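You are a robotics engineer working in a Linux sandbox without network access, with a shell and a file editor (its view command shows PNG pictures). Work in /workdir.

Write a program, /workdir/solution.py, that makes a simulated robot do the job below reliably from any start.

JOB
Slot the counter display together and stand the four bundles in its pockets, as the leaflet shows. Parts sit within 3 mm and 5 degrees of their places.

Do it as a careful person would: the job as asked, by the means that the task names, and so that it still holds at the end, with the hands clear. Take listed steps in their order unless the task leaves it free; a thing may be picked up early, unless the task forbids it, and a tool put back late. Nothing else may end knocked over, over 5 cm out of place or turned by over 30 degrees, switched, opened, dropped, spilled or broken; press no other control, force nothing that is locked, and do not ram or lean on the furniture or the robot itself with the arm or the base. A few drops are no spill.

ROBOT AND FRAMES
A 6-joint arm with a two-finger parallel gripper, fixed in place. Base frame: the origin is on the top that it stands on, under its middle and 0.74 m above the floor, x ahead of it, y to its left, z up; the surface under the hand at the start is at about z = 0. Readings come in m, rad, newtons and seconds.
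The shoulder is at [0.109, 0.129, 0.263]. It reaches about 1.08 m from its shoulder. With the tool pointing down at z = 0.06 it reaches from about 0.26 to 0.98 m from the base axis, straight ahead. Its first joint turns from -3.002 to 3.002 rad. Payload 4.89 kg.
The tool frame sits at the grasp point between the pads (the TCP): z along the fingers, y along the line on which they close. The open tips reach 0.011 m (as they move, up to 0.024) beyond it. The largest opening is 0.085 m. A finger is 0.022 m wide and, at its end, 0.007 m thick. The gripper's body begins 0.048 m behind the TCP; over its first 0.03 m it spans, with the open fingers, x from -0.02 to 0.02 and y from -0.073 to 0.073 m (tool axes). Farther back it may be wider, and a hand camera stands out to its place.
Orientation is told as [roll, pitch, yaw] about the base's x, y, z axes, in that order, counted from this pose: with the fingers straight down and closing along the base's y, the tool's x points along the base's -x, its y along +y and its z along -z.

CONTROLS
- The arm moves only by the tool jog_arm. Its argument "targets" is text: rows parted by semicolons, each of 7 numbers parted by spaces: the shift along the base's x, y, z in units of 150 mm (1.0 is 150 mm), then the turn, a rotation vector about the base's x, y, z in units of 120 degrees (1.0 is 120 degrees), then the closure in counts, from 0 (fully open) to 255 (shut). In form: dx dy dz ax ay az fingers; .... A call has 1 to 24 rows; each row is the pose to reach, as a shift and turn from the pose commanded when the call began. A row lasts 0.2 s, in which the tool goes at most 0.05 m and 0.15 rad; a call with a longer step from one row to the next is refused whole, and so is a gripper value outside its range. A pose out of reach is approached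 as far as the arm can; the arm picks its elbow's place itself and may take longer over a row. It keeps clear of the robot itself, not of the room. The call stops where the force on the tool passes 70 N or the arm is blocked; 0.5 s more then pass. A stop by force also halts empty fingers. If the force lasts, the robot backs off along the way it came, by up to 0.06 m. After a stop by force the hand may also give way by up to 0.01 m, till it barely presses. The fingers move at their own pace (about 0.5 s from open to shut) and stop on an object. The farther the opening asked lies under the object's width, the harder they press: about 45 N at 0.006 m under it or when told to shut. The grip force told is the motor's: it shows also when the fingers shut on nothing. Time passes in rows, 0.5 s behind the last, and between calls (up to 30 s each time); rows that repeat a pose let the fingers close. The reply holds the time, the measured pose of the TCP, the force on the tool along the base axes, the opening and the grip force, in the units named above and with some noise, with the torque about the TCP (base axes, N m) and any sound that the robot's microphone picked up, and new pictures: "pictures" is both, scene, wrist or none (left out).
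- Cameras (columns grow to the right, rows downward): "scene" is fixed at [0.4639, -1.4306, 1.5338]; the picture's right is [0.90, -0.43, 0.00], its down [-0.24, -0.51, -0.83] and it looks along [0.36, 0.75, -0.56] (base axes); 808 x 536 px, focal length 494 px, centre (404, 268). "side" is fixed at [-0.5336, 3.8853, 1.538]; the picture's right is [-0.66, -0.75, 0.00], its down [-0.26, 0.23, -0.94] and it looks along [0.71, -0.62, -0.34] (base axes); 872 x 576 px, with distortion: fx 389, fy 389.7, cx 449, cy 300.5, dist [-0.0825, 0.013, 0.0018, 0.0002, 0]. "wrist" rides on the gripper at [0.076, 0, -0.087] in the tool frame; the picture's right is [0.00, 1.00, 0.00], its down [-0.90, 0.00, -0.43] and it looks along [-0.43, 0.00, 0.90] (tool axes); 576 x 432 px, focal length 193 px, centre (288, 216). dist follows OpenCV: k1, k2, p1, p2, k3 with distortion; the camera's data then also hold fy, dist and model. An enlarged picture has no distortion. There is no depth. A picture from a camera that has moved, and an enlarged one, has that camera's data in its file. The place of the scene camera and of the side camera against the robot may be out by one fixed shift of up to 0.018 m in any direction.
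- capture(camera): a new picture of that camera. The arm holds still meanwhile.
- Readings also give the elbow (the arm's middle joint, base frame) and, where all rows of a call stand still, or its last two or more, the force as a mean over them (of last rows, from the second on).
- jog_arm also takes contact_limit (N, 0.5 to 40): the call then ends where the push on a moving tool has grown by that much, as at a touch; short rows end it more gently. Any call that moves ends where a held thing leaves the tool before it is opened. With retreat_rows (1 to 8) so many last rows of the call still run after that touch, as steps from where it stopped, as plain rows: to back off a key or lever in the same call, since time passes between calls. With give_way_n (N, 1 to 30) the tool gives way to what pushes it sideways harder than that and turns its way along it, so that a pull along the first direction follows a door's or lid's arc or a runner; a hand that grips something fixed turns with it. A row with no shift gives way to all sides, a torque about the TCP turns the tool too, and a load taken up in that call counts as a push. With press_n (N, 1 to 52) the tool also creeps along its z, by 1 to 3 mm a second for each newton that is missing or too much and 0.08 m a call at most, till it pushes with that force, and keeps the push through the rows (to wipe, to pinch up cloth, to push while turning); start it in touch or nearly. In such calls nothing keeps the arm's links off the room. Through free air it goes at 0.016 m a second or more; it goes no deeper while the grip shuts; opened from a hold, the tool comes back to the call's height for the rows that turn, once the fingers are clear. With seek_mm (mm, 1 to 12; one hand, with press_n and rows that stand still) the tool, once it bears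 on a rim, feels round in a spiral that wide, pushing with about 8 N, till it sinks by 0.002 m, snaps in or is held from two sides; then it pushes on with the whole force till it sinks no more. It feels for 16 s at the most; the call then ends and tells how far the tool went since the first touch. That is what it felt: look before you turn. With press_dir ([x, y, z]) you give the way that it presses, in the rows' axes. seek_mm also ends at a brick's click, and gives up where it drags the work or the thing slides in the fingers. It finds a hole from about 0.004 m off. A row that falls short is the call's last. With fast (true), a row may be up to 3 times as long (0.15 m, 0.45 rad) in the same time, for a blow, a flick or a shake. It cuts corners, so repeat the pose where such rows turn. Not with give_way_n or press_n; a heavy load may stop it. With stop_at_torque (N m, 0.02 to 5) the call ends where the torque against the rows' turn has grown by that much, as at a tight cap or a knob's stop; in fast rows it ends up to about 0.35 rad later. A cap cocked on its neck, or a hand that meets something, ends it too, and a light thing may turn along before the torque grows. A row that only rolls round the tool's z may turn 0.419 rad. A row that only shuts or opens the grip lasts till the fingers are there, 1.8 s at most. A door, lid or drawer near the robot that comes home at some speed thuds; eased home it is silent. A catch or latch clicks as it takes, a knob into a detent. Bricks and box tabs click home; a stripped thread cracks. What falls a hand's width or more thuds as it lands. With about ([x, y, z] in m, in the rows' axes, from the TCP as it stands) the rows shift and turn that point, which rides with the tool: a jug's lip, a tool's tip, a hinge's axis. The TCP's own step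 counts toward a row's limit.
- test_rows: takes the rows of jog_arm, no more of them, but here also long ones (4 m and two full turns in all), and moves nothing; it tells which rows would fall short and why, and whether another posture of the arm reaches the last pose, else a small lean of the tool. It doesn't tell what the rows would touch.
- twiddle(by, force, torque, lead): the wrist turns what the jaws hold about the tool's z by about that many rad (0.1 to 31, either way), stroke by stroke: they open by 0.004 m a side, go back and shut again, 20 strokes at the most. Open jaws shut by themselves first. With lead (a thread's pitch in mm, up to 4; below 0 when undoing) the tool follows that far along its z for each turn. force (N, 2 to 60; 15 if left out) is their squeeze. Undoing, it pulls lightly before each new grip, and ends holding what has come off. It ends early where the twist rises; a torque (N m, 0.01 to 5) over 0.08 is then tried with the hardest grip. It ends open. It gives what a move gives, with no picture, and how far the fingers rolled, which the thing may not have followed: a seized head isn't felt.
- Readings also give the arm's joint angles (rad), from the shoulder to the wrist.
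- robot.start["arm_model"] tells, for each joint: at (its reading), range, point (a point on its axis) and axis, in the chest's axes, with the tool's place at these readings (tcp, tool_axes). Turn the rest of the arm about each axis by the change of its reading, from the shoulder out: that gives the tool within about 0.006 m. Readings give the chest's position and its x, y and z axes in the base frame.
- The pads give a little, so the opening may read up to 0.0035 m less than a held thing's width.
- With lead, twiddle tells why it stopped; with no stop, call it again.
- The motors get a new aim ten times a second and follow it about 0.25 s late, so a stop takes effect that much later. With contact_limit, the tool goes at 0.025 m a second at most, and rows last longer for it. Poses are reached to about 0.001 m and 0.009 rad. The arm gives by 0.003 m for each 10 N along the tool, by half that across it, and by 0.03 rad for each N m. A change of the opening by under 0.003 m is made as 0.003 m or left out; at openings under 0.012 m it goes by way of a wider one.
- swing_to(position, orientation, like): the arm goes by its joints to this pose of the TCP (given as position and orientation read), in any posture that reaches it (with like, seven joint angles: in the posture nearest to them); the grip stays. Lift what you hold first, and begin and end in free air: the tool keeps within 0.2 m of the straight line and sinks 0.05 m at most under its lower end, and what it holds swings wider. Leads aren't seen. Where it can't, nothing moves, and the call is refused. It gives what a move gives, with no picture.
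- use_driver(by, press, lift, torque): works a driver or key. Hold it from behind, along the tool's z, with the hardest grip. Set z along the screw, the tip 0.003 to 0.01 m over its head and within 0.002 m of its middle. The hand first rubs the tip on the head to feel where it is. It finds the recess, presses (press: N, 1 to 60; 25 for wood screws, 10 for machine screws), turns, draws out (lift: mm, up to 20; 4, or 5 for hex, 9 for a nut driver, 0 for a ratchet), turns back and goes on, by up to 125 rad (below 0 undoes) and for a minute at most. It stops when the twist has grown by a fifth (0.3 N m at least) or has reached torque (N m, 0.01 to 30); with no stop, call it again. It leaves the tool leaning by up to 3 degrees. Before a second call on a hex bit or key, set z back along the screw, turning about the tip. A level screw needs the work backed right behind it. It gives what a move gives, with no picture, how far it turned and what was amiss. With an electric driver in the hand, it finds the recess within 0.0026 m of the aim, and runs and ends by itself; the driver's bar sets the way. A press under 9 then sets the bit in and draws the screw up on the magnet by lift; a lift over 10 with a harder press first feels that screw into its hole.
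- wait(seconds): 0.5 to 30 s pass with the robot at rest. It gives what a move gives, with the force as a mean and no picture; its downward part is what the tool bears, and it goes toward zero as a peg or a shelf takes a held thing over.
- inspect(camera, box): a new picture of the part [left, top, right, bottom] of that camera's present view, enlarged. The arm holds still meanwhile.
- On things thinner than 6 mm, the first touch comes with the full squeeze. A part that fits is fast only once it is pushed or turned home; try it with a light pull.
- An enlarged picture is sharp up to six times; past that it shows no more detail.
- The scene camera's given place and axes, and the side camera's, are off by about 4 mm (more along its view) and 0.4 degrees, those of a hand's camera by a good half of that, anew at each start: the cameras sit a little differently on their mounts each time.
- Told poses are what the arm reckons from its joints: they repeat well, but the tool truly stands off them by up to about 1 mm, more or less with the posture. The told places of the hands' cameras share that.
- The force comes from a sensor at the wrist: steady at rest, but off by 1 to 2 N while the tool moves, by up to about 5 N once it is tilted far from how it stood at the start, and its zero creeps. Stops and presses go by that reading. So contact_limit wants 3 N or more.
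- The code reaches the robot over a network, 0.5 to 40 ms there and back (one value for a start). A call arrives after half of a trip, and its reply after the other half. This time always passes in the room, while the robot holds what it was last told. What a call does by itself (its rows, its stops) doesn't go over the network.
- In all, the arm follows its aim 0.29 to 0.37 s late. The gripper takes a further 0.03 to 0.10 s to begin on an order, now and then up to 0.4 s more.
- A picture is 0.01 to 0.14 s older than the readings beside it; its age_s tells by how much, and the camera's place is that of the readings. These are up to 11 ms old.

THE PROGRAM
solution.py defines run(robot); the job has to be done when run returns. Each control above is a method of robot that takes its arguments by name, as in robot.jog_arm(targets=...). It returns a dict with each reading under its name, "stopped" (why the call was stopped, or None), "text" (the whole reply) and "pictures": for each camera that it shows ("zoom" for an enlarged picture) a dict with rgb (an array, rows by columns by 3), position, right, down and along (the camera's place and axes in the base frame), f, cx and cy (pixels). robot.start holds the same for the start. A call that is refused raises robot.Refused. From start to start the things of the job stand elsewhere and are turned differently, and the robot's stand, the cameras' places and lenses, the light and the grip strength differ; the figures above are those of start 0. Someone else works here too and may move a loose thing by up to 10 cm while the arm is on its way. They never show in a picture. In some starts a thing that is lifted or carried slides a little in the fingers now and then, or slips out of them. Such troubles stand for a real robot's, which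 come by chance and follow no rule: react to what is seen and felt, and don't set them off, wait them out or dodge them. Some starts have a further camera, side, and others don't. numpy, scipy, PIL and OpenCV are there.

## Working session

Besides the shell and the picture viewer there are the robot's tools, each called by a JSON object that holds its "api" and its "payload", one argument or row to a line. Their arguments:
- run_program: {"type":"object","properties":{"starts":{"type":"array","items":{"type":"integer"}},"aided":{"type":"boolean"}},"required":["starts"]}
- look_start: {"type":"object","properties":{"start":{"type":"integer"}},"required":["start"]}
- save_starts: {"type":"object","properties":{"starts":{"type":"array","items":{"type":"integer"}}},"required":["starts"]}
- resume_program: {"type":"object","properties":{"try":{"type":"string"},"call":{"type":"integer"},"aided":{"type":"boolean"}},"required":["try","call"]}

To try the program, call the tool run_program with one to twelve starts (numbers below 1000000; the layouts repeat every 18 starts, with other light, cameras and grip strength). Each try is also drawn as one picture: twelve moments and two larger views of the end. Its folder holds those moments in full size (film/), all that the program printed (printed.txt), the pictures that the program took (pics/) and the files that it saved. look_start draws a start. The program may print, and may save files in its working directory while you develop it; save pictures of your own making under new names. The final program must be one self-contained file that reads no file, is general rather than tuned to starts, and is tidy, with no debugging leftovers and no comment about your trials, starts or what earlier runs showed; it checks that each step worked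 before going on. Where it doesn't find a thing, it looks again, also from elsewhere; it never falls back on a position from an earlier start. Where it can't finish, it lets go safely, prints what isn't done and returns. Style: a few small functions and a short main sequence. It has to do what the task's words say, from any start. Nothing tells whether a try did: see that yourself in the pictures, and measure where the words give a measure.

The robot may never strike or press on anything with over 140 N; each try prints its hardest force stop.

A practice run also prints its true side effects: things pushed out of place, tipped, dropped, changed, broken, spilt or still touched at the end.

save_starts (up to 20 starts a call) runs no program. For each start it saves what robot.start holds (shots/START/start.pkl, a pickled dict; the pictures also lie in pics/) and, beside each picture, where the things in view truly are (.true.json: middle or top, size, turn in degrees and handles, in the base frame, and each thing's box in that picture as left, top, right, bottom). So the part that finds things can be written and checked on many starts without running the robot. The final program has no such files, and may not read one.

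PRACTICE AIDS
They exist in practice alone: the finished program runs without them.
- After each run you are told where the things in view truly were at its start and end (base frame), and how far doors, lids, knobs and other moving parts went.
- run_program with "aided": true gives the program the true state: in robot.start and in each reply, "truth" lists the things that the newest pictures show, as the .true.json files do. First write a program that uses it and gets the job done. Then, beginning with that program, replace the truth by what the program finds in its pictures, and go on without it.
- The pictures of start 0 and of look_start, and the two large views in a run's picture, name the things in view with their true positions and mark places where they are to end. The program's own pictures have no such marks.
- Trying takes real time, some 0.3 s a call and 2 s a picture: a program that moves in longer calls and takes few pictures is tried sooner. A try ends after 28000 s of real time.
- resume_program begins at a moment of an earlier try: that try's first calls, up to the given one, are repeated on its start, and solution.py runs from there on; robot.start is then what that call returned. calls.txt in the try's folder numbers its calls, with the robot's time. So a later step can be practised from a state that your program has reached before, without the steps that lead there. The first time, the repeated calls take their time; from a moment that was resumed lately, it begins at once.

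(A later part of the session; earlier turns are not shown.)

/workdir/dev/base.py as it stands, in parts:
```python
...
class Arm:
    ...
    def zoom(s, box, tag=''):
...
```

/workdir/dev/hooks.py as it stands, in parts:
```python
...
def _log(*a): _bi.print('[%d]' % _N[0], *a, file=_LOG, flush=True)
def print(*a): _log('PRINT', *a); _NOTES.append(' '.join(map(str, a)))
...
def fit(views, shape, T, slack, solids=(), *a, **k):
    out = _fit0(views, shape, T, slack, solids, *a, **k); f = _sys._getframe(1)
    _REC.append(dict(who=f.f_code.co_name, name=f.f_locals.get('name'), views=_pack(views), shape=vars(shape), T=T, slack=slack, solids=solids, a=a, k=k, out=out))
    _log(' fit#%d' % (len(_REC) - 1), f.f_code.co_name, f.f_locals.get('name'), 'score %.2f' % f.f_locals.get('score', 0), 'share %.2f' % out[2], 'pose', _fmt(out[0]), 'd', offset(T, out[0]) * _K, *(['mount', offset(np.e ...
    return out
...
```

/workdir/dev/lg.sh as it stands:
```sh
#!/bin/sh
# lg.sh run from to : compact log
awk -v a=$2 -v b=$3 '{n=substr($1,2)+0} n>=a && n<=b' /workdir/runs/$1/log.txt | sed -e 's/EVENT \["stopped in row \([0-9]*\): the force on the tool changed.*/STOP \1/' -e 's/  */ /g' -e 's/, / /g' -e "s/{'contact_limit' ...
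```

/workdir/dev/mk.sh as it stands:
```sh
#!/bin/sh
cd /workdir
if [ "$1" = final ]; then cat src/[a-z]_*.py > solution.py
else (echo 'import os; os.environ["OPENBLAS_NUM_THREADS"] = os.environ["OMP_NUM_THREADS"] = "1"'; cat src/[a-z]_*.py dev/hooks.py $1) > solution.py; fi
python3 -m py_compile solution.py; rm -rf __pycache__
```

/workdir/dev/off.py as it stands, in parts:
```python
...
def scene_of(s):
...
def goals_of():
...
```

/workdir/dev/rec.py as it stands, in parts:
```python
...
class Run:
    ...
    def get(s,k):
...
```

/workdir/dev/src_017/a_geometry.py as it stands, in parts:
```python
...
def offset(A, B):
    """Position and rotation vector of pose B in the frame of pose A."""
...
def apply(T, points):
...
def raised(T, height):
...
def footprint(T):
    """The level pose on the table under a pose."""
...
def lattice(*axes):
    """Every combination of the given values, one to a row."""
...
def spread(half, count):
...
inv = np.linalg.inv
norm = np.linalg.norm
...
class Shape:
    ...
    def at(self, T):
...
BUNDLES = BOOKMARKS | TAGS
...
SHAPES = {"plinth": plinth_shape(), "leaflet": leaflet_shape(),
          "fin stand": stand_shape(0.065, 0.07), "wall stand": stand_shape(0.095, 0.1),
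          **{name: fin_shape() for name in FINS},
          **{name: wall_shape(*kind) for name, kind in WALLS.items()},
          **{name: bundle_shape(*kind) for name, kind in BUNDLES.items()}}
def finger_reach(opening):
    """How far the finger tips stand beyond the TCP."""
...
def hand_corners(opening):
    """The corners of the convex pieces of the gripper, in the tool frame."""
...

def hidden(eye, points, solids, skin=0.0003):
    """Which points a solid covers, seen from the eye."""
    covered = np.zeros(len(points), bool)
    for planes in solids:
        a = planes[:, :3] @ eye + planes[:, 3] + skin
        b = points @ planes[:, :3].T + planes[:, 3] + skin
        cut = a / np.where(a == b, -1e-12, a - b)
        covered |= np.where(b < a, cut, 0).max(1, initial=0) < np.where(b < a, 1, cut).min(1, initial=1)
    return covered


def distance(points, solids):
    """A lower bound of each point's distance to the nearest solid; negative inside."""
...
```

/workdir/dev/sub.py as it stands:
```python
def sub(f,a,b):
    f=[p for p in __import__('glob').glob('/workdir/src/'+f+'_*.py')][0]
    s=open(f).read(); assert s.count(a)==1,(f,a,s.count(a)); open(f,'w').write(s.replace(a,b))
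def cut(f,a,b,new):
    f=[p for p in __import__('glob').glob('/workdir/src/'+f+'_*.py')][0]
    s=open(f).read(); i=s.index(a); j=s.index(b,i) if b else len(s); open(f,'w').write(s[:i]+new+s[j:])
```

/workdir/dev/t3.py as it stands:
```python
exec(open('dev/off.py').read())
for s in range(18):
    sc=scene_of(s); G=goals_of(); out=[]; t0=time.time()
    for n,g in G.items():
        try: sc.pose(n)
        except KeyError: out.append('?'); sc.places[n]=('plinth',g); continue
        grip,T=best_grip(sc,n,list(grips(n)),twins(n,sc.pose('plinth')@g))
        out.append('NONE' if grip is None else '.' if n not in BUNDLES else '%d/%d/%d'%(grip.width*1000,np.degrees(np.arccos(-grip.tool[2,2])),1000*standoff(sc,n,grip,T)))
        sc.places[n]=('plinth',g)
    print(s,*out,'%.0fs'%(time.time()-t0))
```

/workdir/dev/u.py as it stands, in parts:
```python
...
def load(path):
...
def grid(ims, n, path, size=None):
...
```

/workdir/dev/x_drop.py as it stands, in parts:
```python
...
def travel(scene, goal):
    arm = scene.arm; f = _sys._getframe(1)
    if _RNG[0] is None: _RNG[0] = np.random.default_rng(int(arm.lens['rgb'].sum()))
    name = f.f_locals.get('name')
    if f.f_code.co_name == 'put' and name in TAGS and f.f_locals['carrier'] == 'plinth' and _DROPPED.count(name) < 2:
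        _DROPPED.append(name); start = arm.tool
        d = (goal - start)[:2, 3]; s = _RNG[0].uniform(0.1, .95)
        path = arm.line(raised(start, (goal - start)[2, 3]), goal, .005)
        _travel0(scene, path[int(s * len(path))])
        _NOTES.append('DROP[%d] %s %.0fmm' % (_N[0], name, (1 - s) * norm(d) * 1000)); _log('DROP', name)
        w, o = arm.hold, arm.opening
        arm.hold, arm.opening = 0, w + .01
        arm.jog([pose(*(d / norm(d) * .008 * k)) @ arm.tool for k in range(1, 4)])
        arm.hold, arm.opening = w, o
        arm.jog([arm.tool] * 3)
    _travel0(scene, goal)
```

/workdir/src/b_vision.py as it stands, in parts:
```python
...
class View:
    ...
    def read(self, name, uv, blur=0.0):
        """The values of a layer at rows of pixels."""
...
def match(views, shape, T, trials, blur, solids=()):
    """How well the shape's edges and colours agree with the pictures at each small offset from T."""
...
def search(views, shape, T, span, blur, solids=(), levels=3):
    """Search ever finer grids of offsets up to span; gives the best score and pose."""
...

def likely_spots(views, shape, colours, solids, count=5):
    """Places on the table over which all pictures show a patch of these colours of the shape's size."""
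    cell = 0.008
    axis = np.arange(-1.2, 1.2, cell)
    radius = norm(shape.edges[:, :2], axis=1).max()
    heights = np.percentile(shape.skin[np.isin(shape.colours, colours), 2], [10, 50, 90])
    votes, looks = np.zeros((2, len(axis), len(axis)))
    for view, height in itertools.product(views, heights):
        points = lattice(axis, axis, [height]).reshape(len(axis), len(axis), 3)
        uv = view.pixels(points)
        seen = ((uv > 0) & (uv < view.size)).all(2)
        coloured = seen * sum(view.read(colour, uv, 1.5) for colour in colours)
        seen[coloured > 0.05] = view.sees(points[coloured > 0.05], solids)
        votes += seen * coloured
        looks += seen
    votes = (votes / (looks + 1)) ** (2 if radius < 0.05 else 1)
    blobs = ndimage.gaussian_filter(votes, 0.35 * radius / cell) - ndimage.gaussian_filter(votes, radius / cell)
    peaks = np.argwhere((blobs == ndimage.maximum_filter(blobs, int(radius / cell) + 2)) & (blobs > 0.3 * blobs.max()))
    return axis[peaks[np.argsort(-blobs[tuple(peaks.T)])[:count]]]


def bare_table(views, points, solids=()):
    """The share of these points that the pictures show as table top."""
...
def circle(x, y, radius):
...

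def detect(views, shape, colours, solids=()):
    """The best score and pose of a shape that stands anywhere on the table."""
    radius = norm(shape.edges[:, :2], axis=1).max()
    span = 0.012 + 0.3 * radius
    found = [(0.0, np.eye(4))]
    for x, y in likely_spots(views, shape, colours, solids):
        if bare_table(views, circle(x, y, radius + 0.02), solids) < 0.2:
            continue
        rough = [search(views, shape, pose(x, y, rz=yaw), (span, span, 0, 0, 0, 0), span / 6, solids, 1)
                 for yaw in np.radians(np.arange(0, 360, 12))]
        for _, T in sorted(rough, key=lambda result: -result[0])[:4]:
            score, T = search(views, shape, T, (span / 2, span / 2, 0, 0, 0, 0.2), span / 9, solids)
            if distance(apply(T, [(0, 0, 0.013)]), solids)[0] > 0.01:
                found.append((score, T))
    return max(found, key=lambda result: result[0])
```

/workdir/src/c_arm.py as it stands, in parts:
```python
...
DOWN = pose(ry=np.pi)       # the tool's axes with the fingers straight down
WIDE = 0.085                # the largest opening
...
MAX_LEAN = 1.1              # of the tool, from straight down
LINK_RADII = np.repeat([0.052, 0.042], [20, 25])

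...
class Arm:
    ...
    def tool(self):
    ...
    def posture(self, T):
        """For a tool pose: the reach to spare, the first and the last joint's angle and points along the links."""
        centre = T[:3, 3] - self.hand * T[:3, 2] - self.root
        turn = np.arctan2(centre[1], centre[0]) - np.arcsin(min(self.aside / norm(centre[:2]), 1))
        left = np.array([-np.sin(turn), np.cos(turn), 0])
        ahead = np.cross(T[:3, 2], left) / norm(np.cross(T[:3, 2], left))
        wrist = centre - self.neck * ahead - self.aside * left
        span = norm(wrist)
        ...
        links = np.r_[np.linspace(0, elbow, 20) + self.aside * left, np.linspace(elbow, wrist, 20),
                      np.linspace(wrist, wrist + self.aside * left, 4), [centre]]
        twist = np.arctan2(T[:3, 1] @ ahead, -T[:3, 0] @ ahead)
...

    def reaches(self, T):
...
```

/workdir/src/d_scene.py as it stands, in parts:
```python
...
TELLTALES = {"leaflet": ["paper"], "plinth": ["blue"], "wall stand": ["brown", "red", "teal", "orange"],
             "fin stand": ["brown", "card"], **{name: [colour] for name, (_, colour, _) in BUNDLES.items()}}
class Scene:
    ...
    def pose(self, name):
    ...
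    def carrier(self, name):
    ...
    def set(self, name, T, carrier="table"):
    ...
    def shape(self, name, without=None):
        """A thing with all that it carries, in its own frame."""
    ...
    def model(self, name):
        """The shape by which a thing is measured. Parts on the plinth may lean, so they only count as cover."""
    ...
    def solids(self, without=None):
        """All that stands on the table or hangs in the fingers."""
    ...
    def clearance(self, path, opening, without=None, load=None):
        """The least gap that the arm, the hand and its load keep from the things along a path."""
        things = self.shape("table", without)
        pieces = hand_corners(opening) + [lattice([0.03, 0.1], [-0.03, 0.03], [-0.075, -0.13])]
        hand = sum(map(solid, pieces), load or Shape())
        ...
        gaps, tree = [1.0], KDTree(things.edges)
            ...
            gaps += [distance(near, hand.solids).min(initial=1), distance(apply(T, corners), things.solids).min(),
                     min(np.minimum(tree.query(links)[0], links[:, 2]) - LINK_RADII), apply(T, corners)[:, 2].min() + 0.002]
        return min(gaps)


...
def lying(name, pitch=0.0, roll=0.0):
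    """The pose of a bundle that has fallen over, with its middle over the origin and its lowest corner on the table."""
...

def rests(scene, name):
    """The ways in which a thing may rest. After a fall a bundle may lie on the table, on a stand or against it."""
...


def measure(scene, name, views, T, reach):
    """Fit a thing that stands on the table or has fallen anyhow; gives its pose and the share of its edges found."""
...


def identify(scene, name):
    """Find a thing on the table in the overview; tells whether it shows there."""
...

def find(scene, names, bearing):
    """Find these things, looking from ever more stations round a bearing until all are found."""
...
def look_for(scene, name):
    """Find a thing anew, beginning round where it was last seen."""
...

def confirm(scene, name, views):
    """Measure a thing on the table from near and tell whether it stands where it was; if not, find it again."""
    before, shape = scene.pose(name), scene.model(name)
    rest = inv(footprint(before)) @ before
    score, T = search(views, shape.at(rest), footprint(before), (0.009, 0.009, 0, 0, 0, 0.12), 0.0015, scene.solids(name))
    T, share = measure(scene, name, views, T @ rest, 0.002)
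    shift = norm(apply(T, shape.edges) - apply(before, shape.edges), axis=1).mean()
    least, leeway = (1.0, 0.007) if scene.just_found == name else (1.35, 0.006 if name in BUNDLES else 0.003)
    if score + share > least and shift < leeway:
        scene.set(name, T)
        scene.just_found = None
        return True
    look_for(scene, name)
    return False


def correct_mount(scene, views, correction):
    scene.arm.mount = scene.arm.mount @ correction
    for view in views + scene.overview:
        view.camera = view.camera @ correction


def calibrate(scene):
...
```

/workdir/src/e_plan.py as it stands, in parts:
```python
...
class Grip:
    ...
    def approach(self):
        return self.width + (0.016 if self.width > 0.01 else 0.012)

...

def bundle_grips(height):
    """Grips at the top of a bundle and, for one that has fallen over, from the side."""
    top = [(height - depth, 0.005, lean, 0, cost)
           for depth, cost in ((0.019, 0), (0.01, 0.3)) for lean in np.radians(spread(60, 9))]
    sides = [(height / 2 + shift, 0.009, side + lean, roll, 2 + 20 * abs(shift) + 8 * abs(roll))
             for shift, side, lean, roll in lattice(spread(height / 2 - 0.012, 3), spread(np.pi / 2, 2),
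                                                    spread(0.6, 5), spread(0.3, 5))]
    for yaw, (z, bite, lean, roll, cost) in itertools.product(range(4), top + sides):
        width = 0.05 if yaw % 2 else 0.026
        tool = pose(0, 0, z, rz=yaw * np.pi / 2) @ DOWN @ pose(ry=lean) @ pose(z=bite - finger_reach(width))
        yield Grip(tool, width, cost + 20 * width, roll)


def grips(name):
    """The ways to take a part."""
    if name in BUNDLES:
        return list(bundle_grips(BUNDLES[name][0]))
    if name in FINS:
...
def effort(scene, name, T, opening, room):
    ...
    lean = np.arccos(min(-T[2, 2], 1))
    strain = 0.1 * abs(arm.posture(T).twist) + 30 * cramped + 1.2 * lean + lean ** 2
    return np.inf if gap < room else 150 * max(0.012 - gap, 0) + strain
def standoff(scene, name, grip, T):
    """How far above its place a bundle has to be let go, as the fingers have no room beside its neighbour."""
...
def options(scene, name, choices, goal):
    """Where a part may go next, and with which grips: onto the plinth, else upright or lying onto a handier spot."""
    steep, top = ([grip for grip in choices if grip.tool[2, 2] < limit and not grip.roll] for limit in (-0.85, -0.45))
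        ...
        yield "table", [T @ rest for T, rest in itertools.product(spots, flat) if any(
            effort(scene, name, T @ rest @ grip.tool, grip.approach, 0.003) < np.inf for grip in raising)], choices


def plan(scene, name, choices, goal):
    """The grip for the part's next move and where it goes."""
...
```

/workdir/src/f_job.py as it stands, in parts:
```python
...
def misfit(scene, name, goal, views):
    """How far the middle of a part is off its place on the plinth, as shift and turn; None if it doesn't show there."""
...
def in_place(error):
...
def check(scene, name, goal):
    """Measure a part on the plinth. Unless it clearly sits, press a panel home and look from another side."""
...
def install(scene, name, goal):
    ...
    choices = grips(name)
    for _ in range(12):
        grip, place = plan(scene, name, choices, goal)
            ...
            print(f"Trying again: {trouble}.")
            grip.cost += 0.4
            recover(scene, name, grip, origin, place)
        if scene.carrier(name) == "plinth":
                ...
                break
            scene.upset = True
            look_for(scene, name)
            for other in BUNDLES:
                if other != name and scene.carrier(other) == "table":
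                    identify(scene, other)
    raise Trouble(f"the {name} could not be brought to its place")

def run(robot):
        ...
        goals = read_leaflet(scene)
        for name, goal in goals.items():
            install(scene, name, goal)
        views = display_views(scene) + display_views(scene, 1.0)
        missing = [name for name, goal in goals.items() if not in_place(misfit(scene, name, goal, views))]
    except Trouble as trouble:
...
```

{"api": "run_program", "payload": {
  "starts": [2],
  "aided": true
}}

```text
start 2: the program ran to its end; ended at 365 s after 252 calls; force stops 0; side effects: disp header is still touched; picture: runs/020_start2/film.png
truly, at the start (base frame, m): display plinth middle [0.47, -0.455, 0.014], turned -38.0 degrees; side fin middle [0.264, -0.597, 0.069], turned 159.0 degrees; side fin middle [0.28, -0.555, 0.069], turned 159.0 degrees; side fin middle [0.297, -0.514, 0.069], turned 159.0 degrees; low wall middle [0.745, -0.271, 0.035], turned 53.0 degrees; middle wall middle [0.705, -0.241, 0.044], turned 53.0 degrees; high wall middle [0.664, -0.211, 0.053], turned 53.0 degrees; header card middle [0.624, -0.181, 0.065], turned 53.0 degrees; gift tag bundle middle [0.511, -0.706, 0.04], turned -130.0 degrees; gift tag bundle middle [0.337, -0.775, 0.04], turned -160.0 degrees; bookmark bundle middle [0.372, -0.677, 0.058], turned 114.0 degrees; bookmark bundle middle [0.628, -0.386, 0.058], turned 112.0 degrees; display leaflet middle [0.332, -0.166, 0.133], turned 40.0 degrees; panel stand middle [0.684, -0.226, 0.013], turned 53.0 degrees
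truly, at the end (base frame, m): display plinth middle [0.47, -0.455, 0.014], turned -38.0 degrees; side fin middle [0.264, -0.597, 0.069], turned 159.0 degrees; side fin middle [0.28, -0.555, 0.069], turned 159.0 degrees; side fin middle [0.297, -0.514, 0.069], turned 159.0 degrees; low wall middle [0.763, -0.271, 0.035], turned 55.0 degrees; middle wall middle [0.722, -0.242, 0.044], turned 55.0 degrees; high wall middle [0.682, -0.214, 0.053], turned 55.0 degrees; header card middle [0.638, -0.184, 0.065], turned 55.0 degrees; gift tag bundle middle [0.511, -0.706, 0.04], turned -130.0 degrees; gift tag bundle middle [0.337, -0.775, 0.04], turned -160.0 degrees; bookmark bundle middle [0.372, -0.677, 0.058], turned 114.0 degrees; bookmark bundle middle [0.628, -0.386, 0.058], turned 112.0 degrees; panel stand middle [0.702, -0.228, 0.013], turned 55.0 degrees
261s cpu 1; roll 0 -29:127 -49:85 -62:67 -75:42 -86:30 -93:92 -111:76 -136:37 -152:76 -180:64; roll 45 -33:98 -53:61 -64:54 -74:53 -82:70 -96:74 -113:62 -135:37 -154:58 -181:62; roll 90 -34:86 -52:59 -62:63 -72:66 -86:42 -101:38 -115:43 -136:37 -154:50 -180:60; roll 135 -36:79 -54:50 -64:53 -74:55 -84:48 -99:50 -114:49 -136:38 -155:49 -180:57; roll 165 -36:73 -56:38 -67:28 -77:29 -86:29 -98:56 -114:56 -136:39 -155:39 -186:47; roll -165 -104:118 -93:101 -90:89 -88:80 -88:72 -89:68 -92:65 -99:58 -108:54 -125:54; roll -135 -121:32 -120:32 -118:32 -117:32 -116:30 -115:29 -114:29 -116:29 -116:29 -118:29; roll -90 -117:-13 -115:-13 -115:-13 -114:-13 -114:-13 -114:-14 -114:-14 -114:-14 -115:-14 -116:-13
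```

```bash
cd /workdir && python3 - <<'E'
import sys; sys.path.insert(0,'dev')
import u,glob
u.grid([u.load(p)['rgb'] for p in sorted(glob.glob('runs/020_start2/pics/*zoom.png'))],2,'v/a.png',(700,466))
E
dev/lg.sh 020_start2 1 45 150 | grep cl3 | head -14
```

```text
[5] . jog_arm 24 cl3 [0.6593 -0.2083 0.2434] [0.021 -1.45 -0.662] F [1.2 -1.0 3.1] [0.27 0.26 -0.02] o 0.03 0.0 EVENT ['the forearm leant on something
[8] . jog_arm 24 cl3 [0.6715 -0.2172 0.1983] [-0.037 -1.447 -0.605] F [1.0 -0.7 3.0] [0.25 0.25 -0.01] o 0.03 0.0 EVENT ['the forearm leant on somethi
[11] . jog_arm 24 cl3 [0.6793 -0.2234 0.1798] [0.017 -1.451 -0.668] F [0.9 -0.8 3.6] [0.34 0.33 -0.02] o 0.03 0.0 EVENT ['the forearm leant on somethi
[14] . jog_arm 24 cl3 [0.6881 -0.2296 0.1533] [-0.038 -1.45 -0.611] F [1.0 -1.2 4.2] [0.37 0.35 0.02] o 0.03 0.0 EVENT ['the forearm leant on somethin
[17] . jog_arm 24 cl3 [0.6954 -0.2349 0.14] [0.019 -1.454 -0.667] F [0.4 -1.5 3.2] [0.29 0.27 0.09] o 0.03 0.2 EVENT ['the forearm leant on something 
[20] . jog_arm 24 cl3 [0.7075 -0.2443 0.1998] [-0.026 -1.443 -0.616] F [1.0 -1.1 4.0] [0.35 0.34 0.03] o 0.03 0.1 EVENT ['hardest press of base trunk 
[23] . jog_arm 24 cl3 [0.7201 -0.2529 0.1832] [0.028 -1.452 -0.677] F [0.4 -0.5 2.8] [0.26 0.24 -0.01] o 0.03 0.1 EVENT ['hardest press of base trunk 
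[26] . jog_arm 24 cl3 [0.7354 -0.2652 0.1408] [0.026 -1.448 -0.675] F [0.9 -0.7 3.6] [0.31 0.32 -0.02] o 0.03 0.1 EVENT ['hardest press of base trunk 
[29] . jog_arm 24 cl3 [0.7522 -0.2773 0.1779] [-0.028 -1.45 -0.621] F [0.8 -1.4 3.8] [0.32 0.35 0.07] o 0.03 0.1 EVENT ['hardest press of base trunk o
[32] . jog_arm 24 cl3 [0.7697 -0.2972 0.164] [-0.017 -1.461 -0.63] F [1.7 -0.9 2.9] [0.26 0.26 -0.08] o 0.03 0.0 EVENT ['the forearm leant on somethin
[37] . jog_arm 24 cl3 [0.6601 -0.2077 0.2134] [1.405 -0.777 -2.101] F [0.4 -0.9 2.8] [0.24 0.23 0.05] o 0.03 0.1 EVENT ['hardest press of base trunk o
[40] . jog_arm 24 cl3 [0.6727 -0.2173 0.1748] [1.405 -0.777 -2.101] F [0.9 -0.8 3.5] [0.3 0.3 -0.02] o 0.03 0.1 EVENT ['the forearm leant on something
[43] . jog_arm 24 cl3 [0.6802 -0.2231 0.1662] [1.405 -0.778 -2.101] F [1.2 -0.1 3.9] [0.3 0.34 -0.1] o 0.03 0.1 EVENT ['hardest press of base trunk or
```

View /workdir/v/a.png

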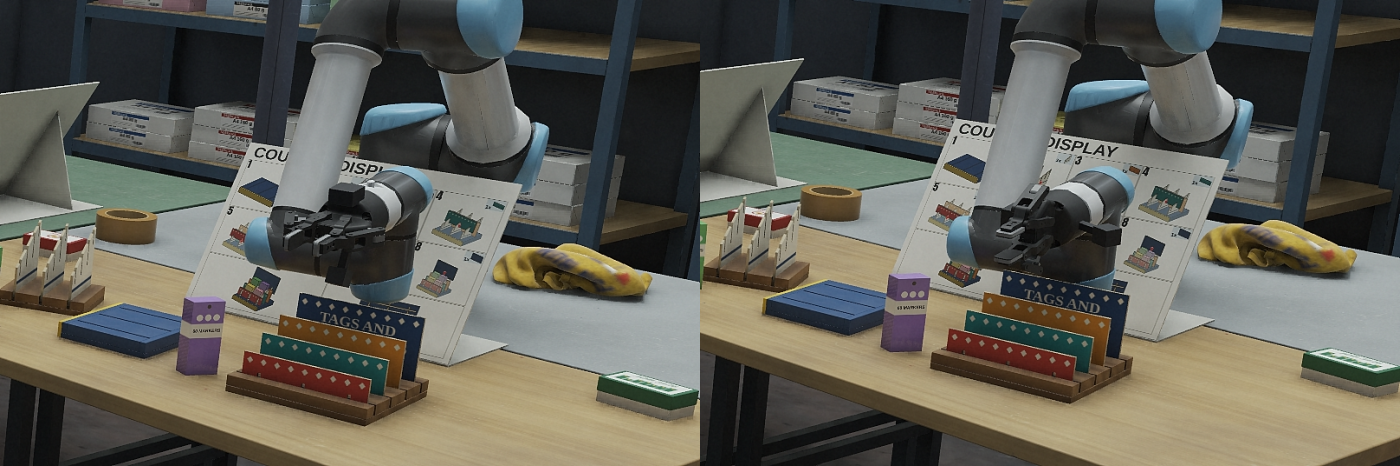

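```bash
cd /workdir && python3 - <<'E'
exec(open('dev/sub.py').read())
sub('d','''pieces = hand_corners(opening) + [lattice([0.03, 0.1], [-0.03, 0.03], [-0.075, -0.13])]''','''pieces = hand_corners(opening) + WRIST''')
sub('a','''def hidden(''','''# The cameras on either side of the gripper, and the sensor behind them.
WRIST = [np.vstack([lattice([-x, x], [-0.025, 0.025], [z]) for x, z in ((0.096, -0.076), (0.106, -0.1), (0.08, -0.16))]),
         lattice([-0.055, 0.055], [-0.055, 0.055], [-0.145, -0.2])]


def hidden(''')
sub('c','''np.linspace(wrist, wrist + self.aside * left, 4), [centre]]''','''np.linspace(wrist - 0.025 * left, wrist + self.aside * left, 4),
                      [centre - (self.neck + 0.03) * ahead, centre, centre - 0.03 * T[:3, 2]]]''')
sub('c','[20, 25]','[20, 27]')
E
python3 dev/t3.py | cut -c1-70 | paste - -; for r in 48 46 47; do grep -n "measure \(pink\|yellow\)" runs/019_start$r/log.txt | tail -6 | head -1; done; grep "TRUTH gift" runs/019_start46/log.txt | tail -1; grep "^\[388.*measure pink" runs/019_start46/log.txt | head -1
```

```text
0 . . . . . . 26/0/0 26/0/0 50/14/0 50/0/10 . 8s	1 . . . . . . 50/30/0 26/14/0 50/0/0 50/0/10 . 10s
2 . . . . . . 26/0/0 26/0/0 50/0/0 50/0/10 . 10s	3 . . . . . . 26/0/0 26/0/0 50/0/0 NONE . 5s
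4 . . . . . . 26/0/0 26/0/0 50/0/0 NONE . 6s	5 . . . . . . 26/0/0 26/0/0 50/14/0 50/0/10 . 6s
6 . . . . . . 26/0/0 26/0/0 50/0/0 50/0/10 . 10s	7 . . . . . . 26/0/0 26/0/0 50/0/0 NONE . 6s
8 . . . . . . 26/0/0 26/0/0 50/0/0 50/0/10 . 10s	9 . . . . . . 26/0/0 26/0/0 50/0/0 50/0/10 . 11s
10 . . . . . . 26/0/0 26/0/0 50/0/0 50/0/10 . 10s	11 . . . . . . 26/0/0 26/14/0 50/0/0 50/0/10 . 12s
12 . . . . . . 26/0/0 26/14/0 50/0/0 50/14/12 . 7s	13 . . . . . . 26/0/0 26/0/0 50/0/0 ? . 5s
14 . . . . . . 26/0/0 26/0/0 50/0/0 50/0/10 . 11s	15 . . . . . . 26/0/0 26/0/0 50/0/0 50/0/10 . 10s
16 . . . . . . 26/0/0 26/0/0 50/0/0 50/0/10 . 8s	17 . . . . . . 26/0/0 26/0/0 50/0/0 50/0/10 . 6s
1758:[527]  fit#1008 measure yellow tags score 0.00 share 0.92 pose [ 381.59 -642.46   15.65   92.89    0.63 -175.15] d [ 0.45  2.65  0.99  2.89 -0.67 -0.61]
843:[480]  fit#184 measure pink tags score 0.00 share 0.72 pose [-167.33 -544.46   16.3    94.74  -32.63  142.26] d [-2.27 -6.85 -2.53  5.34  1.16  3.94]
601:[367]  fit#119 measure pink tags score 0.00 share 0.00 pose [0. 0. 0. 0. 0. 0.] d [0. 0. 0. 0. 0. 0.]
[367]    TRUTH gift tag bundle (0.48, -0.461, 0.152) 163.0 57
[388]  fit#136 measure pink tags score 0.00 share 0.74 pose [-114.54 -491.96   39.6   108.93    5.18  -37.31] d [ 0.63  2.41 -4.17  1.71 -0.82 -5.18]
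```

```bash
cd /workdir && grep -h "confirm .* score" runs/01[467]*/log.txt | awk '{for(i=1;i<=NF;i++) if($i=="score") print $4, $(i+1)+$(i+3)}' | sort -k1,1 -k2,2n | awk '{n[$1]++; if(n[$1]<=5) s[$1]=s[$1]" "$2} END{for(k in s) print k,n[k],s[k]}'; cat > dev/t12.py <<'E'
import sys; sys.argv=['x']
exec(open('dev/off.py').read())
sc=scene_of(12); G=goals_of(); name='yellow tags'
for n in list(G)[:9]: sc.places[n]='plinth',G[n]
T=np.eye(4); T[:3,:3]=Rotation.from_euler('xyz',[92.89,0.63,-175.15],degrees=True).as_matrix(); T[:3,3]=.38159,-.64246,.01565
sc.set(name,T)
L=sorted([(sc.clearance([g.onset],g.approach,name),sc.clearance([g.onset],g.width+.006,name),g.width,g.roll,tuple(g.tool[:3,3].round(3)),tuple((T@g.onset)[:3,2].round(2))) for g in grips(name) if sc.arm.reaches(T@g.onset)],reverse=True)
for l in L[:6]: print(np.round(l[:4],4),*l[4:])
import cv2
im=np.full((600,600,3),255,np.uint8)
for p in sc.shape('table').edges: cv2.circle(im,(int(300+(p[0]-.38)*2000),int(300-(p[1]+.6)*2000)),1,(0,0,int(min(255,p[2]*2500))),-1)
cv2.imwrite('v/a.png',im)
E
python3 dev/t12.py | sed 's/np.float64//g'
```

```text
purple 30  1.68 1.69 1.71 1.73 1.73
yellow 24  1.77 1.81 1.81 1.82 1.82
pink 38  1.76 1.77 1.77 1.78 1.78
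plinth 545  1.36 1.39 1.45 1.48 1.48
wall 136  0.84 1.29 1.32 1.32 1.34
fin 98  1.62 1.65 1.66 1.66 1.68
green 32  1.73 1.73 1.73 1.73 1.74
[0.065 0.063 0.05  0.   ] ((0.0), (0.008), (0.084)) ((0.08), (-0.89), (-0.46))
[0.063 0.061 0.05  0.   ] ((0.0), (0.011), (0.081)) ((0.07), (-0.74), (-0.67))
[0.056 0.054 0.05  0.   ] ((0.0), (0.008), (0.075)) ((0.08), (-0.89), (-0.46))
[0.054 0.052 0.05  0.   ] ((0.0), (0.011), (0.072)) ((0.07), (-0.74), (-0.67))
[0.041 0.041 0.05  0.   ] ((0.0), (0.01), (0.075)) ((0.06), (-0.6), (-0.8))
[0.04 0.04 0.05 0.15] ((0.0), (0.01), (0.075)) ((-0.09), (-0.61), (-0.79))
```

View /workdir/v/a.png

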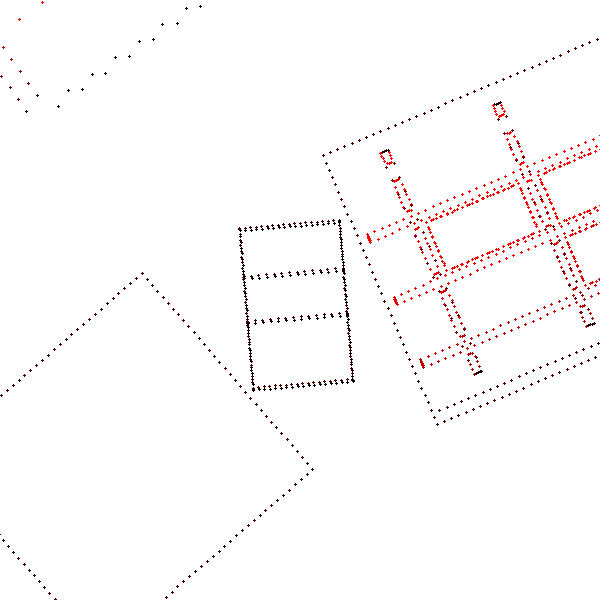

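```bash
cd /workdir && python3 - <<'E'
exec(open('dev/sub.py').read())
cut('e','def bundle_grips','def grips(name)','''def bundle_grips(height):
    """Grips at the top of a bundle and, for one that has fallen over, from its sides."""
    def grip(T, width, lean, bite, cost, roll=0.0):
        return Grip(T @ DOWN @ pose(ry=lean) @ pose(z=bite - finger_reach(width)), width, cost + 20 * width, roll)

    for yaw, width in zip(np.radians([0, 90, 180, 270]), (0.026, 0.05) * 2):
        for depth, lean in lattice([0.019, 0.01], np.radians(spread(60, 9))):
            yield grip(pose(z=height - depth, rz=yaw), width, lean, 0.005, 0.6 - 30 * depth)
        for side, lean in lattice(spread(np.pi / 2, 2), spread(0.6, 5)):
            for shift, roll in lattice(spread(height / 2 - 0.012, 5), spread(0.4, 5)):
                yield grip(pose(z=height / 2 + shift, rz=yaw), width, side + lean, 0.008,
                           20 * abs(shift) + 8 * abs(roll), roll)
            if height < WIDE:
                yield grip(pose(z=height / 2, rz=yaw) @ pose(rx=side), height, lean, 0.005, 2.0)


''')
sub('e','return self.width + (0.016 if self.width > 0.01 else 0.012)','return min(self.width + (0.016 if self.width > 0.01 else 0.012), WIDE)')
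cut('d','def rests(','def measure(','')
cut('d','def identify(','def find(','''def sightings(scene, name):
    """Scores and poses at which a thing may show in the overview, best first.

    After a fall a bundle may stand, lie or lean, on the table or on top of something else.
    """
    def seen(rest):
        score, T = detect(scene.overview, scene.shape(name).at(rest), TELLTALES[name], scene.solids(name), last)
        return score, T @ rest

    last = scene.pose(name)[:2, 3] if scene.just_found == name else None
    if name not in BUNDLES or not scene.upset:
        return [seen(np.eye(4))]
    flat = [np.eye(4), lying(name), lying(name, roll=np.pi / 2)]
    levels = {level: [seen(raised(rest, level)) for rest in flat] for level in np.arange(0, 0.14, 0.026)}
    level = max(levels, key=lambda level: max(score for score, _ in levels[level]))
    slants = np.r_[lattice([-1.2, -0.9, -0.6, -0.3, 0.3, 0.6, 0.9, 1.2], [0, np.pi / 2]), lattice([0], spread(1.2, 4))]
    leaning = [seen(raised(lying(name, *slant), max(level - 0.026, 0))) for slant in slants]
    found = [search(scene.overview, SHAPES[name], T, (0.006,) * 3 + (0,) * 3, 0.0015, scene.solids(name), 2)
             for score, T in sum(levels.values(), leaning) if score > 0.3]
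    return sorted(found, key=lambda result: -result[0])


def identify(scene, name):
    """Find a thing in the overview; tells whether it shows there."""
    for view in scene.overview:
        view.wood, view.cache = scene.arm.wood, {}
    best = 0.0
    for score, T in sightings(scene, name)[:10]:
        T, share = measure(scene, name, scene.overview, T, 0.004)
        if score > 0.52 and share > 0.6 and score + share > best:
            best = score + share
            scene.set(name, T)
    return best > 0


''')
sub('b','def likely_spots(views, shape, colours, solids, count=5):','def likely_spots(views, shape, colours, solids, last, count=5):')
sub('b','''    peaks = np.argwhere(''','''    if last is not None:
        blobs *= np.hypot(axis[:, None] - last[0], axis - last[1]) < 0.35
    peaks = np.argwhere(''')
sub('b','''def detect(views, shape, colours, solids=()):
    """The best score and pose of a shape that stands anywhere on the table."""''','''def detect(views, shape, colours, solids, last):
    """The best score and pose of a shape that stands on the table: anywhere, or round where it was last."""''')
sub('b','likely_spots(views, shape, colours, solids):','likely_spots(views, shape, colours, solids, last):')
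sub('b','''        if bare_table(views, circle(x, y, radius + 0.02), solids) < 0.2:''','''        if last is None and bare_table(views, circle(x, y, radius + 0.02), solids) < 0.2:''')
sub('b','if distance(apply(T, [(0, 0, 0.013)]), solids)[0] > 0.01:','if distance(apply(T, [shape.edges.mean(0)]), solids)[0] > 0.004:')
E
cat > dev/t13.py <<'E'
# re-run the search for fallen bundles on recorded views
import sys; A=sys.argv[1:]; sys.argv=['x']
exec(open('dev/rec.py').read())
for run in A:
    R=Run(run); log=open(R.d+'/log.txt').read().split('\n')
    for i,l in enumerate(log):
        m=re.match(r'\[(\d+)\] > look_for (\w+ tags)',l)
        if not m or 'slipped' not in ' '.join(log[i-14:i]): continue
        n0,name=int(m[1]),m[2]
        tr=[x for x in log[i-14:i] if 'TRUTH gift' in x]
        k=next(k for k,r in enumerate(R.rec) if r['views'][0]['n']>n0)
        r,V,_=R.get(k)
        sc=scene_of(int(run.split('start')[1])%18); sc.overview=V; sc.arm.wood=V[0].wood; sc.upset=True; sc.just_found=name
        sc.solids=lambda n=None:r['solids']
        p=re.findall(r'\[([-\d.]+), ([-\d.]+), [-\d.]+\] \[[^]]*\] F',' '.join(log[i-8:i]))[-1]
        sc.set(name,pose(*map(float,p)),'unknown'); t0=time.time(); out=[]
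        m0=measure
        def measure(*a):
            o=m0(*a); out.append((round(sys._getframe(1).f_locals['score']+o[1],2),round(o[1],2),o[0])); return o
        ok=identify(sc,name); measure=m0; T=sc.pose(name)
        out.sort(key=lambda o:-o[0]); other=[o for o in out if norm(apply(o[2],[(0,0,0),(0,0,.08)])-apply(T,[(0,0,0),(0,0,.08)]),axis=1).max()>.01]
        print(run[-2:],n0,name[:4],ok,apply(T,[0,0,.04]),'tilt %d'%np.degrees(np.arccos(T[2,2])),'%.2f/%.2f'%out[0][:2],'next %.2f/%.2f'%other[0][:2] if other else '',tr[-1].split('bundle')[1] if tr else '','%.0fs'%(time.time()-t0),flush=True)
E
(python3 dev/t13.py 019_start46 019_start47 019_start48 019_start45 & python3 dev/t13.py 019_start49 019_start44 & wait)
```

```text
46 345 pink True [ 0.418 -0.598  0.04 ] tilt 0 1.68/0.95 next 1.19/0.70  (0.417, -0.599, 0.04) -153.0 0 26s
49 515 pink True [ 0.485 -0.637  0.04 ] tilt 0 1.45/0.83 next 1.27/0.78  (0.482, -0.637, 0.04) -10.0 0 26s
44 331 pink True [ 0.431 -0.662  0.026] tilt 89 1.73/0.94 next 1.29/0.74  (0.43, -0.662, 0.025) -129.0 90 32s
46 370 pink True [ 0.481 -0.46   0.153] tilt 56 1.69/0.95 next 1.23/0.68  (0.48, -0.461, 0.152) 163.0 57 37s
47 325 pink True [ 0.356 -0.643  0.067] tilt 0 1.70/0.91 next 1.41/0.75  (0.358, -0.642, 0.066) 65.0 0 24s
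44 401 pink True [ 0.307 -0.498  0.027] tilt 90 1.66/0.92 next 1.34/0.72  (0.307, -0.497, 0.025) 155.0 90 50s
48 440 pink True [ 0.341 -0.583  0.041] tilt 62 1.67/0.92 next 1.52/0.86  (0.341, -0.584, 0.039) 39.0 65 47s
44 496 yell True [ 0.472 -0.672  0.04 ] tilt 0 1.63/0.89 next 1.25/0.74  (0.471, -0.672, 0.04) 66.0 0 28s
44 522 yell True [ 0.445 -0.496  0.04 ] tilt 0 1.37/0.77 next 1.25/0.67  (0.445, -0.496, 0.04) -49.0 180 27s
48 518 yell True [ 0.378 -0.603  0.014] tilt 92 1.74/0.92 next 1.51/0.76  (0.377, -0.603, 0.013) 5.0 90 45s
45 342 pink True [ 0.679 -0.474  0.014] tilt 90 1.72/0.91 next 1.50/0.83  (0.68, -0.472, 0.013) 93.0 90 30s
```

```bash
cd /workdir && python3 - <<'E'
exec(open('dev/sub.py').read())
sub('d','''def measure(scene''','''def upturned(name):
    return pose(z=BUNDLES[name][0], rx=np.pi)


def measure(scene''')
sub('d','flat = [np.eye(4), lying(name),','flat = [np.eye(4), upturned(name), lying(name),')
cut('d','def confirm(','def correct_mount','''def confirm(scene, name, views):
    """Measure a thing on the table from near and tell whether it is where it was; if not, find it again."""
    def seen(T):
        rest = inv(footprint(T)) @ T
        score, T = search(views, shape.at(rest), footprint(T), (0.009, 0.009, 0, 0, 0, 0.12), 0.0015, scene.solids(name))
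        T, share = measure(scene, name, views, T @ rest, 0.002)
        return score + share, T

    before, shape = scene.pose(name), scene.model(name)
    ways_up = [before, before @ upturned(name)] if name in BUNDLES and scene.upset else [before]
    quality, T = max(map(seen, ways_up), key=lambda result: result[0])
    shift = norm(apply(T, shape.edges) - apply(before, shape.edges), axis=1).mean()
    least, leeway = (1.4, np.inf) if name in BUNDLES else (1.0, 0.007) if scene.just_found == name else (1.3, 0.003)
    if quality < least or shift > leeway:
        look_for(scene, name)
        return False
    scene.set(name, T)
    scene.just_found = None
    return shift < 0.007


''')
sub('e','def bundle_grips(height):\n    """Grips at the top of a bundle and, for one that has fallen over, from its sides."""','def bundle_grips(name):\n    """Grips at the top of a bundle and, for one that has fallen, at its foot and from its sides."""')
sub('e','''    for yaw, width in zip(''','''    height, ends = BUNDLES[name][0], (np.eye(4), upturned(name))
    for yaw, width in zip(''')
sub('e','''        for depth, lean in lattice([0.019, 0.01], np.radians(spread(60, 9))):
            yield grip(pose(z=height - depth''','''        for end, depth, lean in itertools.product(ends, (0.019, 0.01), np.radians(spread(60, 9))):
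            yield grip(end @ pose(z=height - depth''')
sub('e','list(bundle_grips(BUNDLES[name][0]))','list(bundle_grips(name))')
sub('f','''            grip.cost += 0.4
''','''            for other in choices if scene.carrier(name) != "hand" else ():
                other.cost += 0.7 * (norm(offset(grip.onset, other.onset)[3:]) < 0.2)
''')
sub('f','''            scene.upset = True
            look_for(scene, name)
            for other in BUNDLES:
                if other != name and scene.carrier(other) == "table":
                    identify(scene, other)
''','''            find_fallen(scene, name)
''')
sub('d','''def confirm(''','''def find_fallen(scene, name):
    """Find a bundle that has fallen, and any other that it has knocked over."""
    scene.upset = True
    look_for(scene, name)
    for other in BUNDLES:
        if other != name and scene.carrier(other) == "table":
            if measure(scene, other, scene.overview, scene.pose(other), 0.004)[1] < 0.7:
                identify(scene, other)


def confirm(''')
sub('f','for _ in range(12):','for _ in range(16):')
sub('f','''if not in_place(misfit(scene, name, goal, views))]''','''
                   if not (in_place(misfit(scene, name, goal, views)) or in_place(check(scene, name, goal)))]''')
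sub('f','goals.items() \n','goals.items()\n')
s=open('dev/hooks.py').read()
s=s.replace("f.f_locals.get('score', 0)","f.f_locals.get('score', f.f_back.f_locals.get('score', 0))")
s=s.replace("    _log(' fit#%d'","    f.f_code.co_name == 'best_fit' and out[2] < .85 or _log(' fit#%d'")
open('dev/hooks.py','w').write(s)
E
cat > dev/t11.py <<'E'
# plan recovery for random fallen poses
import sys; A=sys.argv[1:]; sys.argv=['x']
exec(open('dev/off.py').read())
bare_table=lambda *a: 1.0
rng=np.random.default_rng(int(A[0]))
for s in range(int(A[1]),int(A[2])):
    for name in ('pink tags','yellow tags'):
        sc=scene_of(s); G=goals_of()
        if name not in sc.places: continue
        for n in list(G)[:list(G).index(name)]: sc.places[n]='plinth',G[n]
        here=sc.pose(name)[:2,3]; here=here+max(0,rng.uniform(-.5,1))*(sc.pose('plinth')[:2,3]-here)
        while True:
            kind=rng.choice(4,p=[.5,.25,.1,.15])
            T=pose(*(here+rng.normal(0,.05,2)),rz=rng.uniform(-3.14,3.14))@[lying(name),lying(name,0,np.pi/2),upturned(name),np.eye(4)][kind]
            gap=distance(apply(T,SHAPES[name].edges),sc.shape('table',name).solids).min()
            if gap>0.0005: break
        sc.set(name,T); out=[]; t0=time.time()
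        for k in range(6):
            try: g,pl=plan(sc,name,grips(name),G[name])
            except Trouble: out.append('NONE'); break
            a=sc.pose(name)@g.onset; sc.places[name]=pl; b=sc.pose(name)@g.tool
            out.append(('R' if g.roll else '')+'%d:%d>%d%s'%(g.width*1000,np.degrees(np.arccos(min(1,-a[2,2])))+.5,np.degrees(np.arccos(min(1,-b[2,2])))+.5,pl[0][0]+('%d'%(1000*standoff(sc,name,g,sc.pose(name))))))
            if pl[0]=='plinth': break
        print(s,name[:4],'FSUN'[kind],'r%.2f gap%d'%(norm(T[:2,3]-sc.arm.root[:2]),gap*1000),' '.join(out),'%.0fs'%(time.time()-t0),flush=True)
E
(python3 dev/t11.py 0 0 9 & python3 dev/t11.py 1 9 18 & wait) | sort -n
```

```text
0 pink F r0.70 gap24 50:0>0t0 50:30>60t0 50:0>0p0 7s
0 yell F r0.59 gap11 50:34>56t2 50:0>0p10 6s
1 pink F r0.83 gap3 50:0>0t0 50:30>60t0 50:0>0p0 9s
1 yell S r0.86 gap74 26:0>0t0 26:34>56t0 50:0>0p10 12s
2 pink S r0.74 gap10 26:30>30t0 26:45>45t0 50:0>0p0 17s
2 yell F r0.77 gap61 50:0>0t0 50:30>60t0 50:0>0p10 14s
3 pink F r0.77 gap51 50:30>60t4 50:0>0p0 5s
3 yell S r0.95 gap143 26:17>17t0 26:45>45t0 50:0>0p10 5s
4 pink F r0.89 gap56 50:30>60t0 50:0>0p0 10s
4 yell S r0.82 gap40 26:34>56t0 50:0>0p10 8s
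5 pink N r0.89 gap73 50:0>0p0 3s
5 yell N r0.61 gap24 50:0>0p10 3s
6 pink S r0.79 gap74 26:0>0t0 26:45>45t0 50:0>0p0 9s
6 yell S r0.63 gap4 26:30>60t0 50:0>0p10 8s
7 pink U r0.96 gap166 50:45>45t0 50:30>60t0 50:0>0p0 16s
7 yell S r0.90 gap76 26:17>17t0 26:45>45t0 50:0>0p10 7s
8 pink U r0.84 gap14 NONE 4s
8 yell S r0.89 gap43 26:17>17t0 26:45>45t0 50:0>0p10 21s
9 pink N r0.84 gap77 50:0>0p0 3s
9 yell U r0.82 gap57 26:45>45t0 26:45>45t0 50:0>0p10 15s
10 pink F r0.72 gap1 50:30>60t0 50:0>0p0 10s
10 yell U r0.75 gap30 26:56>34t0 26:45>45t0 50:0>0p10 12s
11 pink U r0.80 gap29 NONE 3s
11 yell F r0.66 gap70 50:30>60t0 50:0>0p10 7s
12 pink S r0.85 gap83 26:45>45t0 50:0>0p0 5s
12 yell S r0.78 gap21 26:0>0t0 26:45>45t0 50:0>0p10 6s
13 pink F r0.79 gap36 50:0>0t0 50:30>60t0 50:0>0p0 12s
14 pink N r0.76 gap5 26:0>0t0 50:0>0p0 3s
14 yell S r0.81 gap26 26:34>56t0 50:0>0p10 10s
15 pink F r0.66 gap6 80:34>34t0 50:30>60t0 50:0>0p0 18s
15 yell S r0.69 gap65 26:34>56t0 50:0>0p10 11s
16 pink F r0.94 gap34 50:0>0t0 50:30>60t0 50:0>0p0 10s
16 yell F r0.71 gap0 50:0>0t0 50:45>45t0 50:0>0p10 6s
17 pink F r0.58 gap11 50:0>0t0 50:30>60t0 50:0>0p0 17s
17 yell F r0.55 gap48 50:17>17t0 50:30>60t0 50:0>0p10 19s
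```

```bash
cd /workdir && python3 - <<'E'
exec(open('dev/sub.py').read())
sub('e','1.2 * lean + lean ** 2','lean + 4 * lean ** 2')
sub('d','np.minimum(tree.query(links)[0], links[:, 2])','np.minimum(tree.query(links)[0], links[:, 2] - 0.015)')
sub('e','''for grip in raising)], choices
''','''for grip in raising)], choices
        yield "table", [T @ upturned(name) for T in spots], choices
''')
sub('e','else upright or lying onto a handier spot','else onto a handier spot, upright if it can')
E
grep -o "EVENT.*" runs/020_start2/log.txt | cut -c1-200 | sort | uniq -c | sort -rn | head -3; grep -l "leant\|hardest press" runs/0[01]*/log.txt; python3 dev/t13.py 019_start44 | tail -2; sed -i 's/_DROPPED.count(name) < 2/_DROPPED.count(name) < 2/; s/uniform(0.1, .95)/uniform(0.0, .9)/' dev/x_drop.py; dev/mk.sh dev/x_drop.py
```

```text
     19 EVENT ['hardest press of base, trunk or arm so far: 76 N', 'stops so far: 7']
     16 EVENT ['hardest press of base, trunk or arm so far: 76 N', 'stops so far: 6']
     16 EVENT ['hardest press of base, trunk or arm so far: 76 N', 'stops so far: 10']
runs/019_start49/log.txt
44 496 yell True [ 0.472 -0.672  0.04 ] tilt 0 1.63/0.89 next 1.48/0.85  (0.471, -0.672, 0.04) 66.0 0 37s
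44 522 yell True [ 0.445 -0.496  0.041] tilt 179 1.45/0.81 next 1.37/0.77  (0.445, -0.496, 0.04) -49.0 180 35s
```

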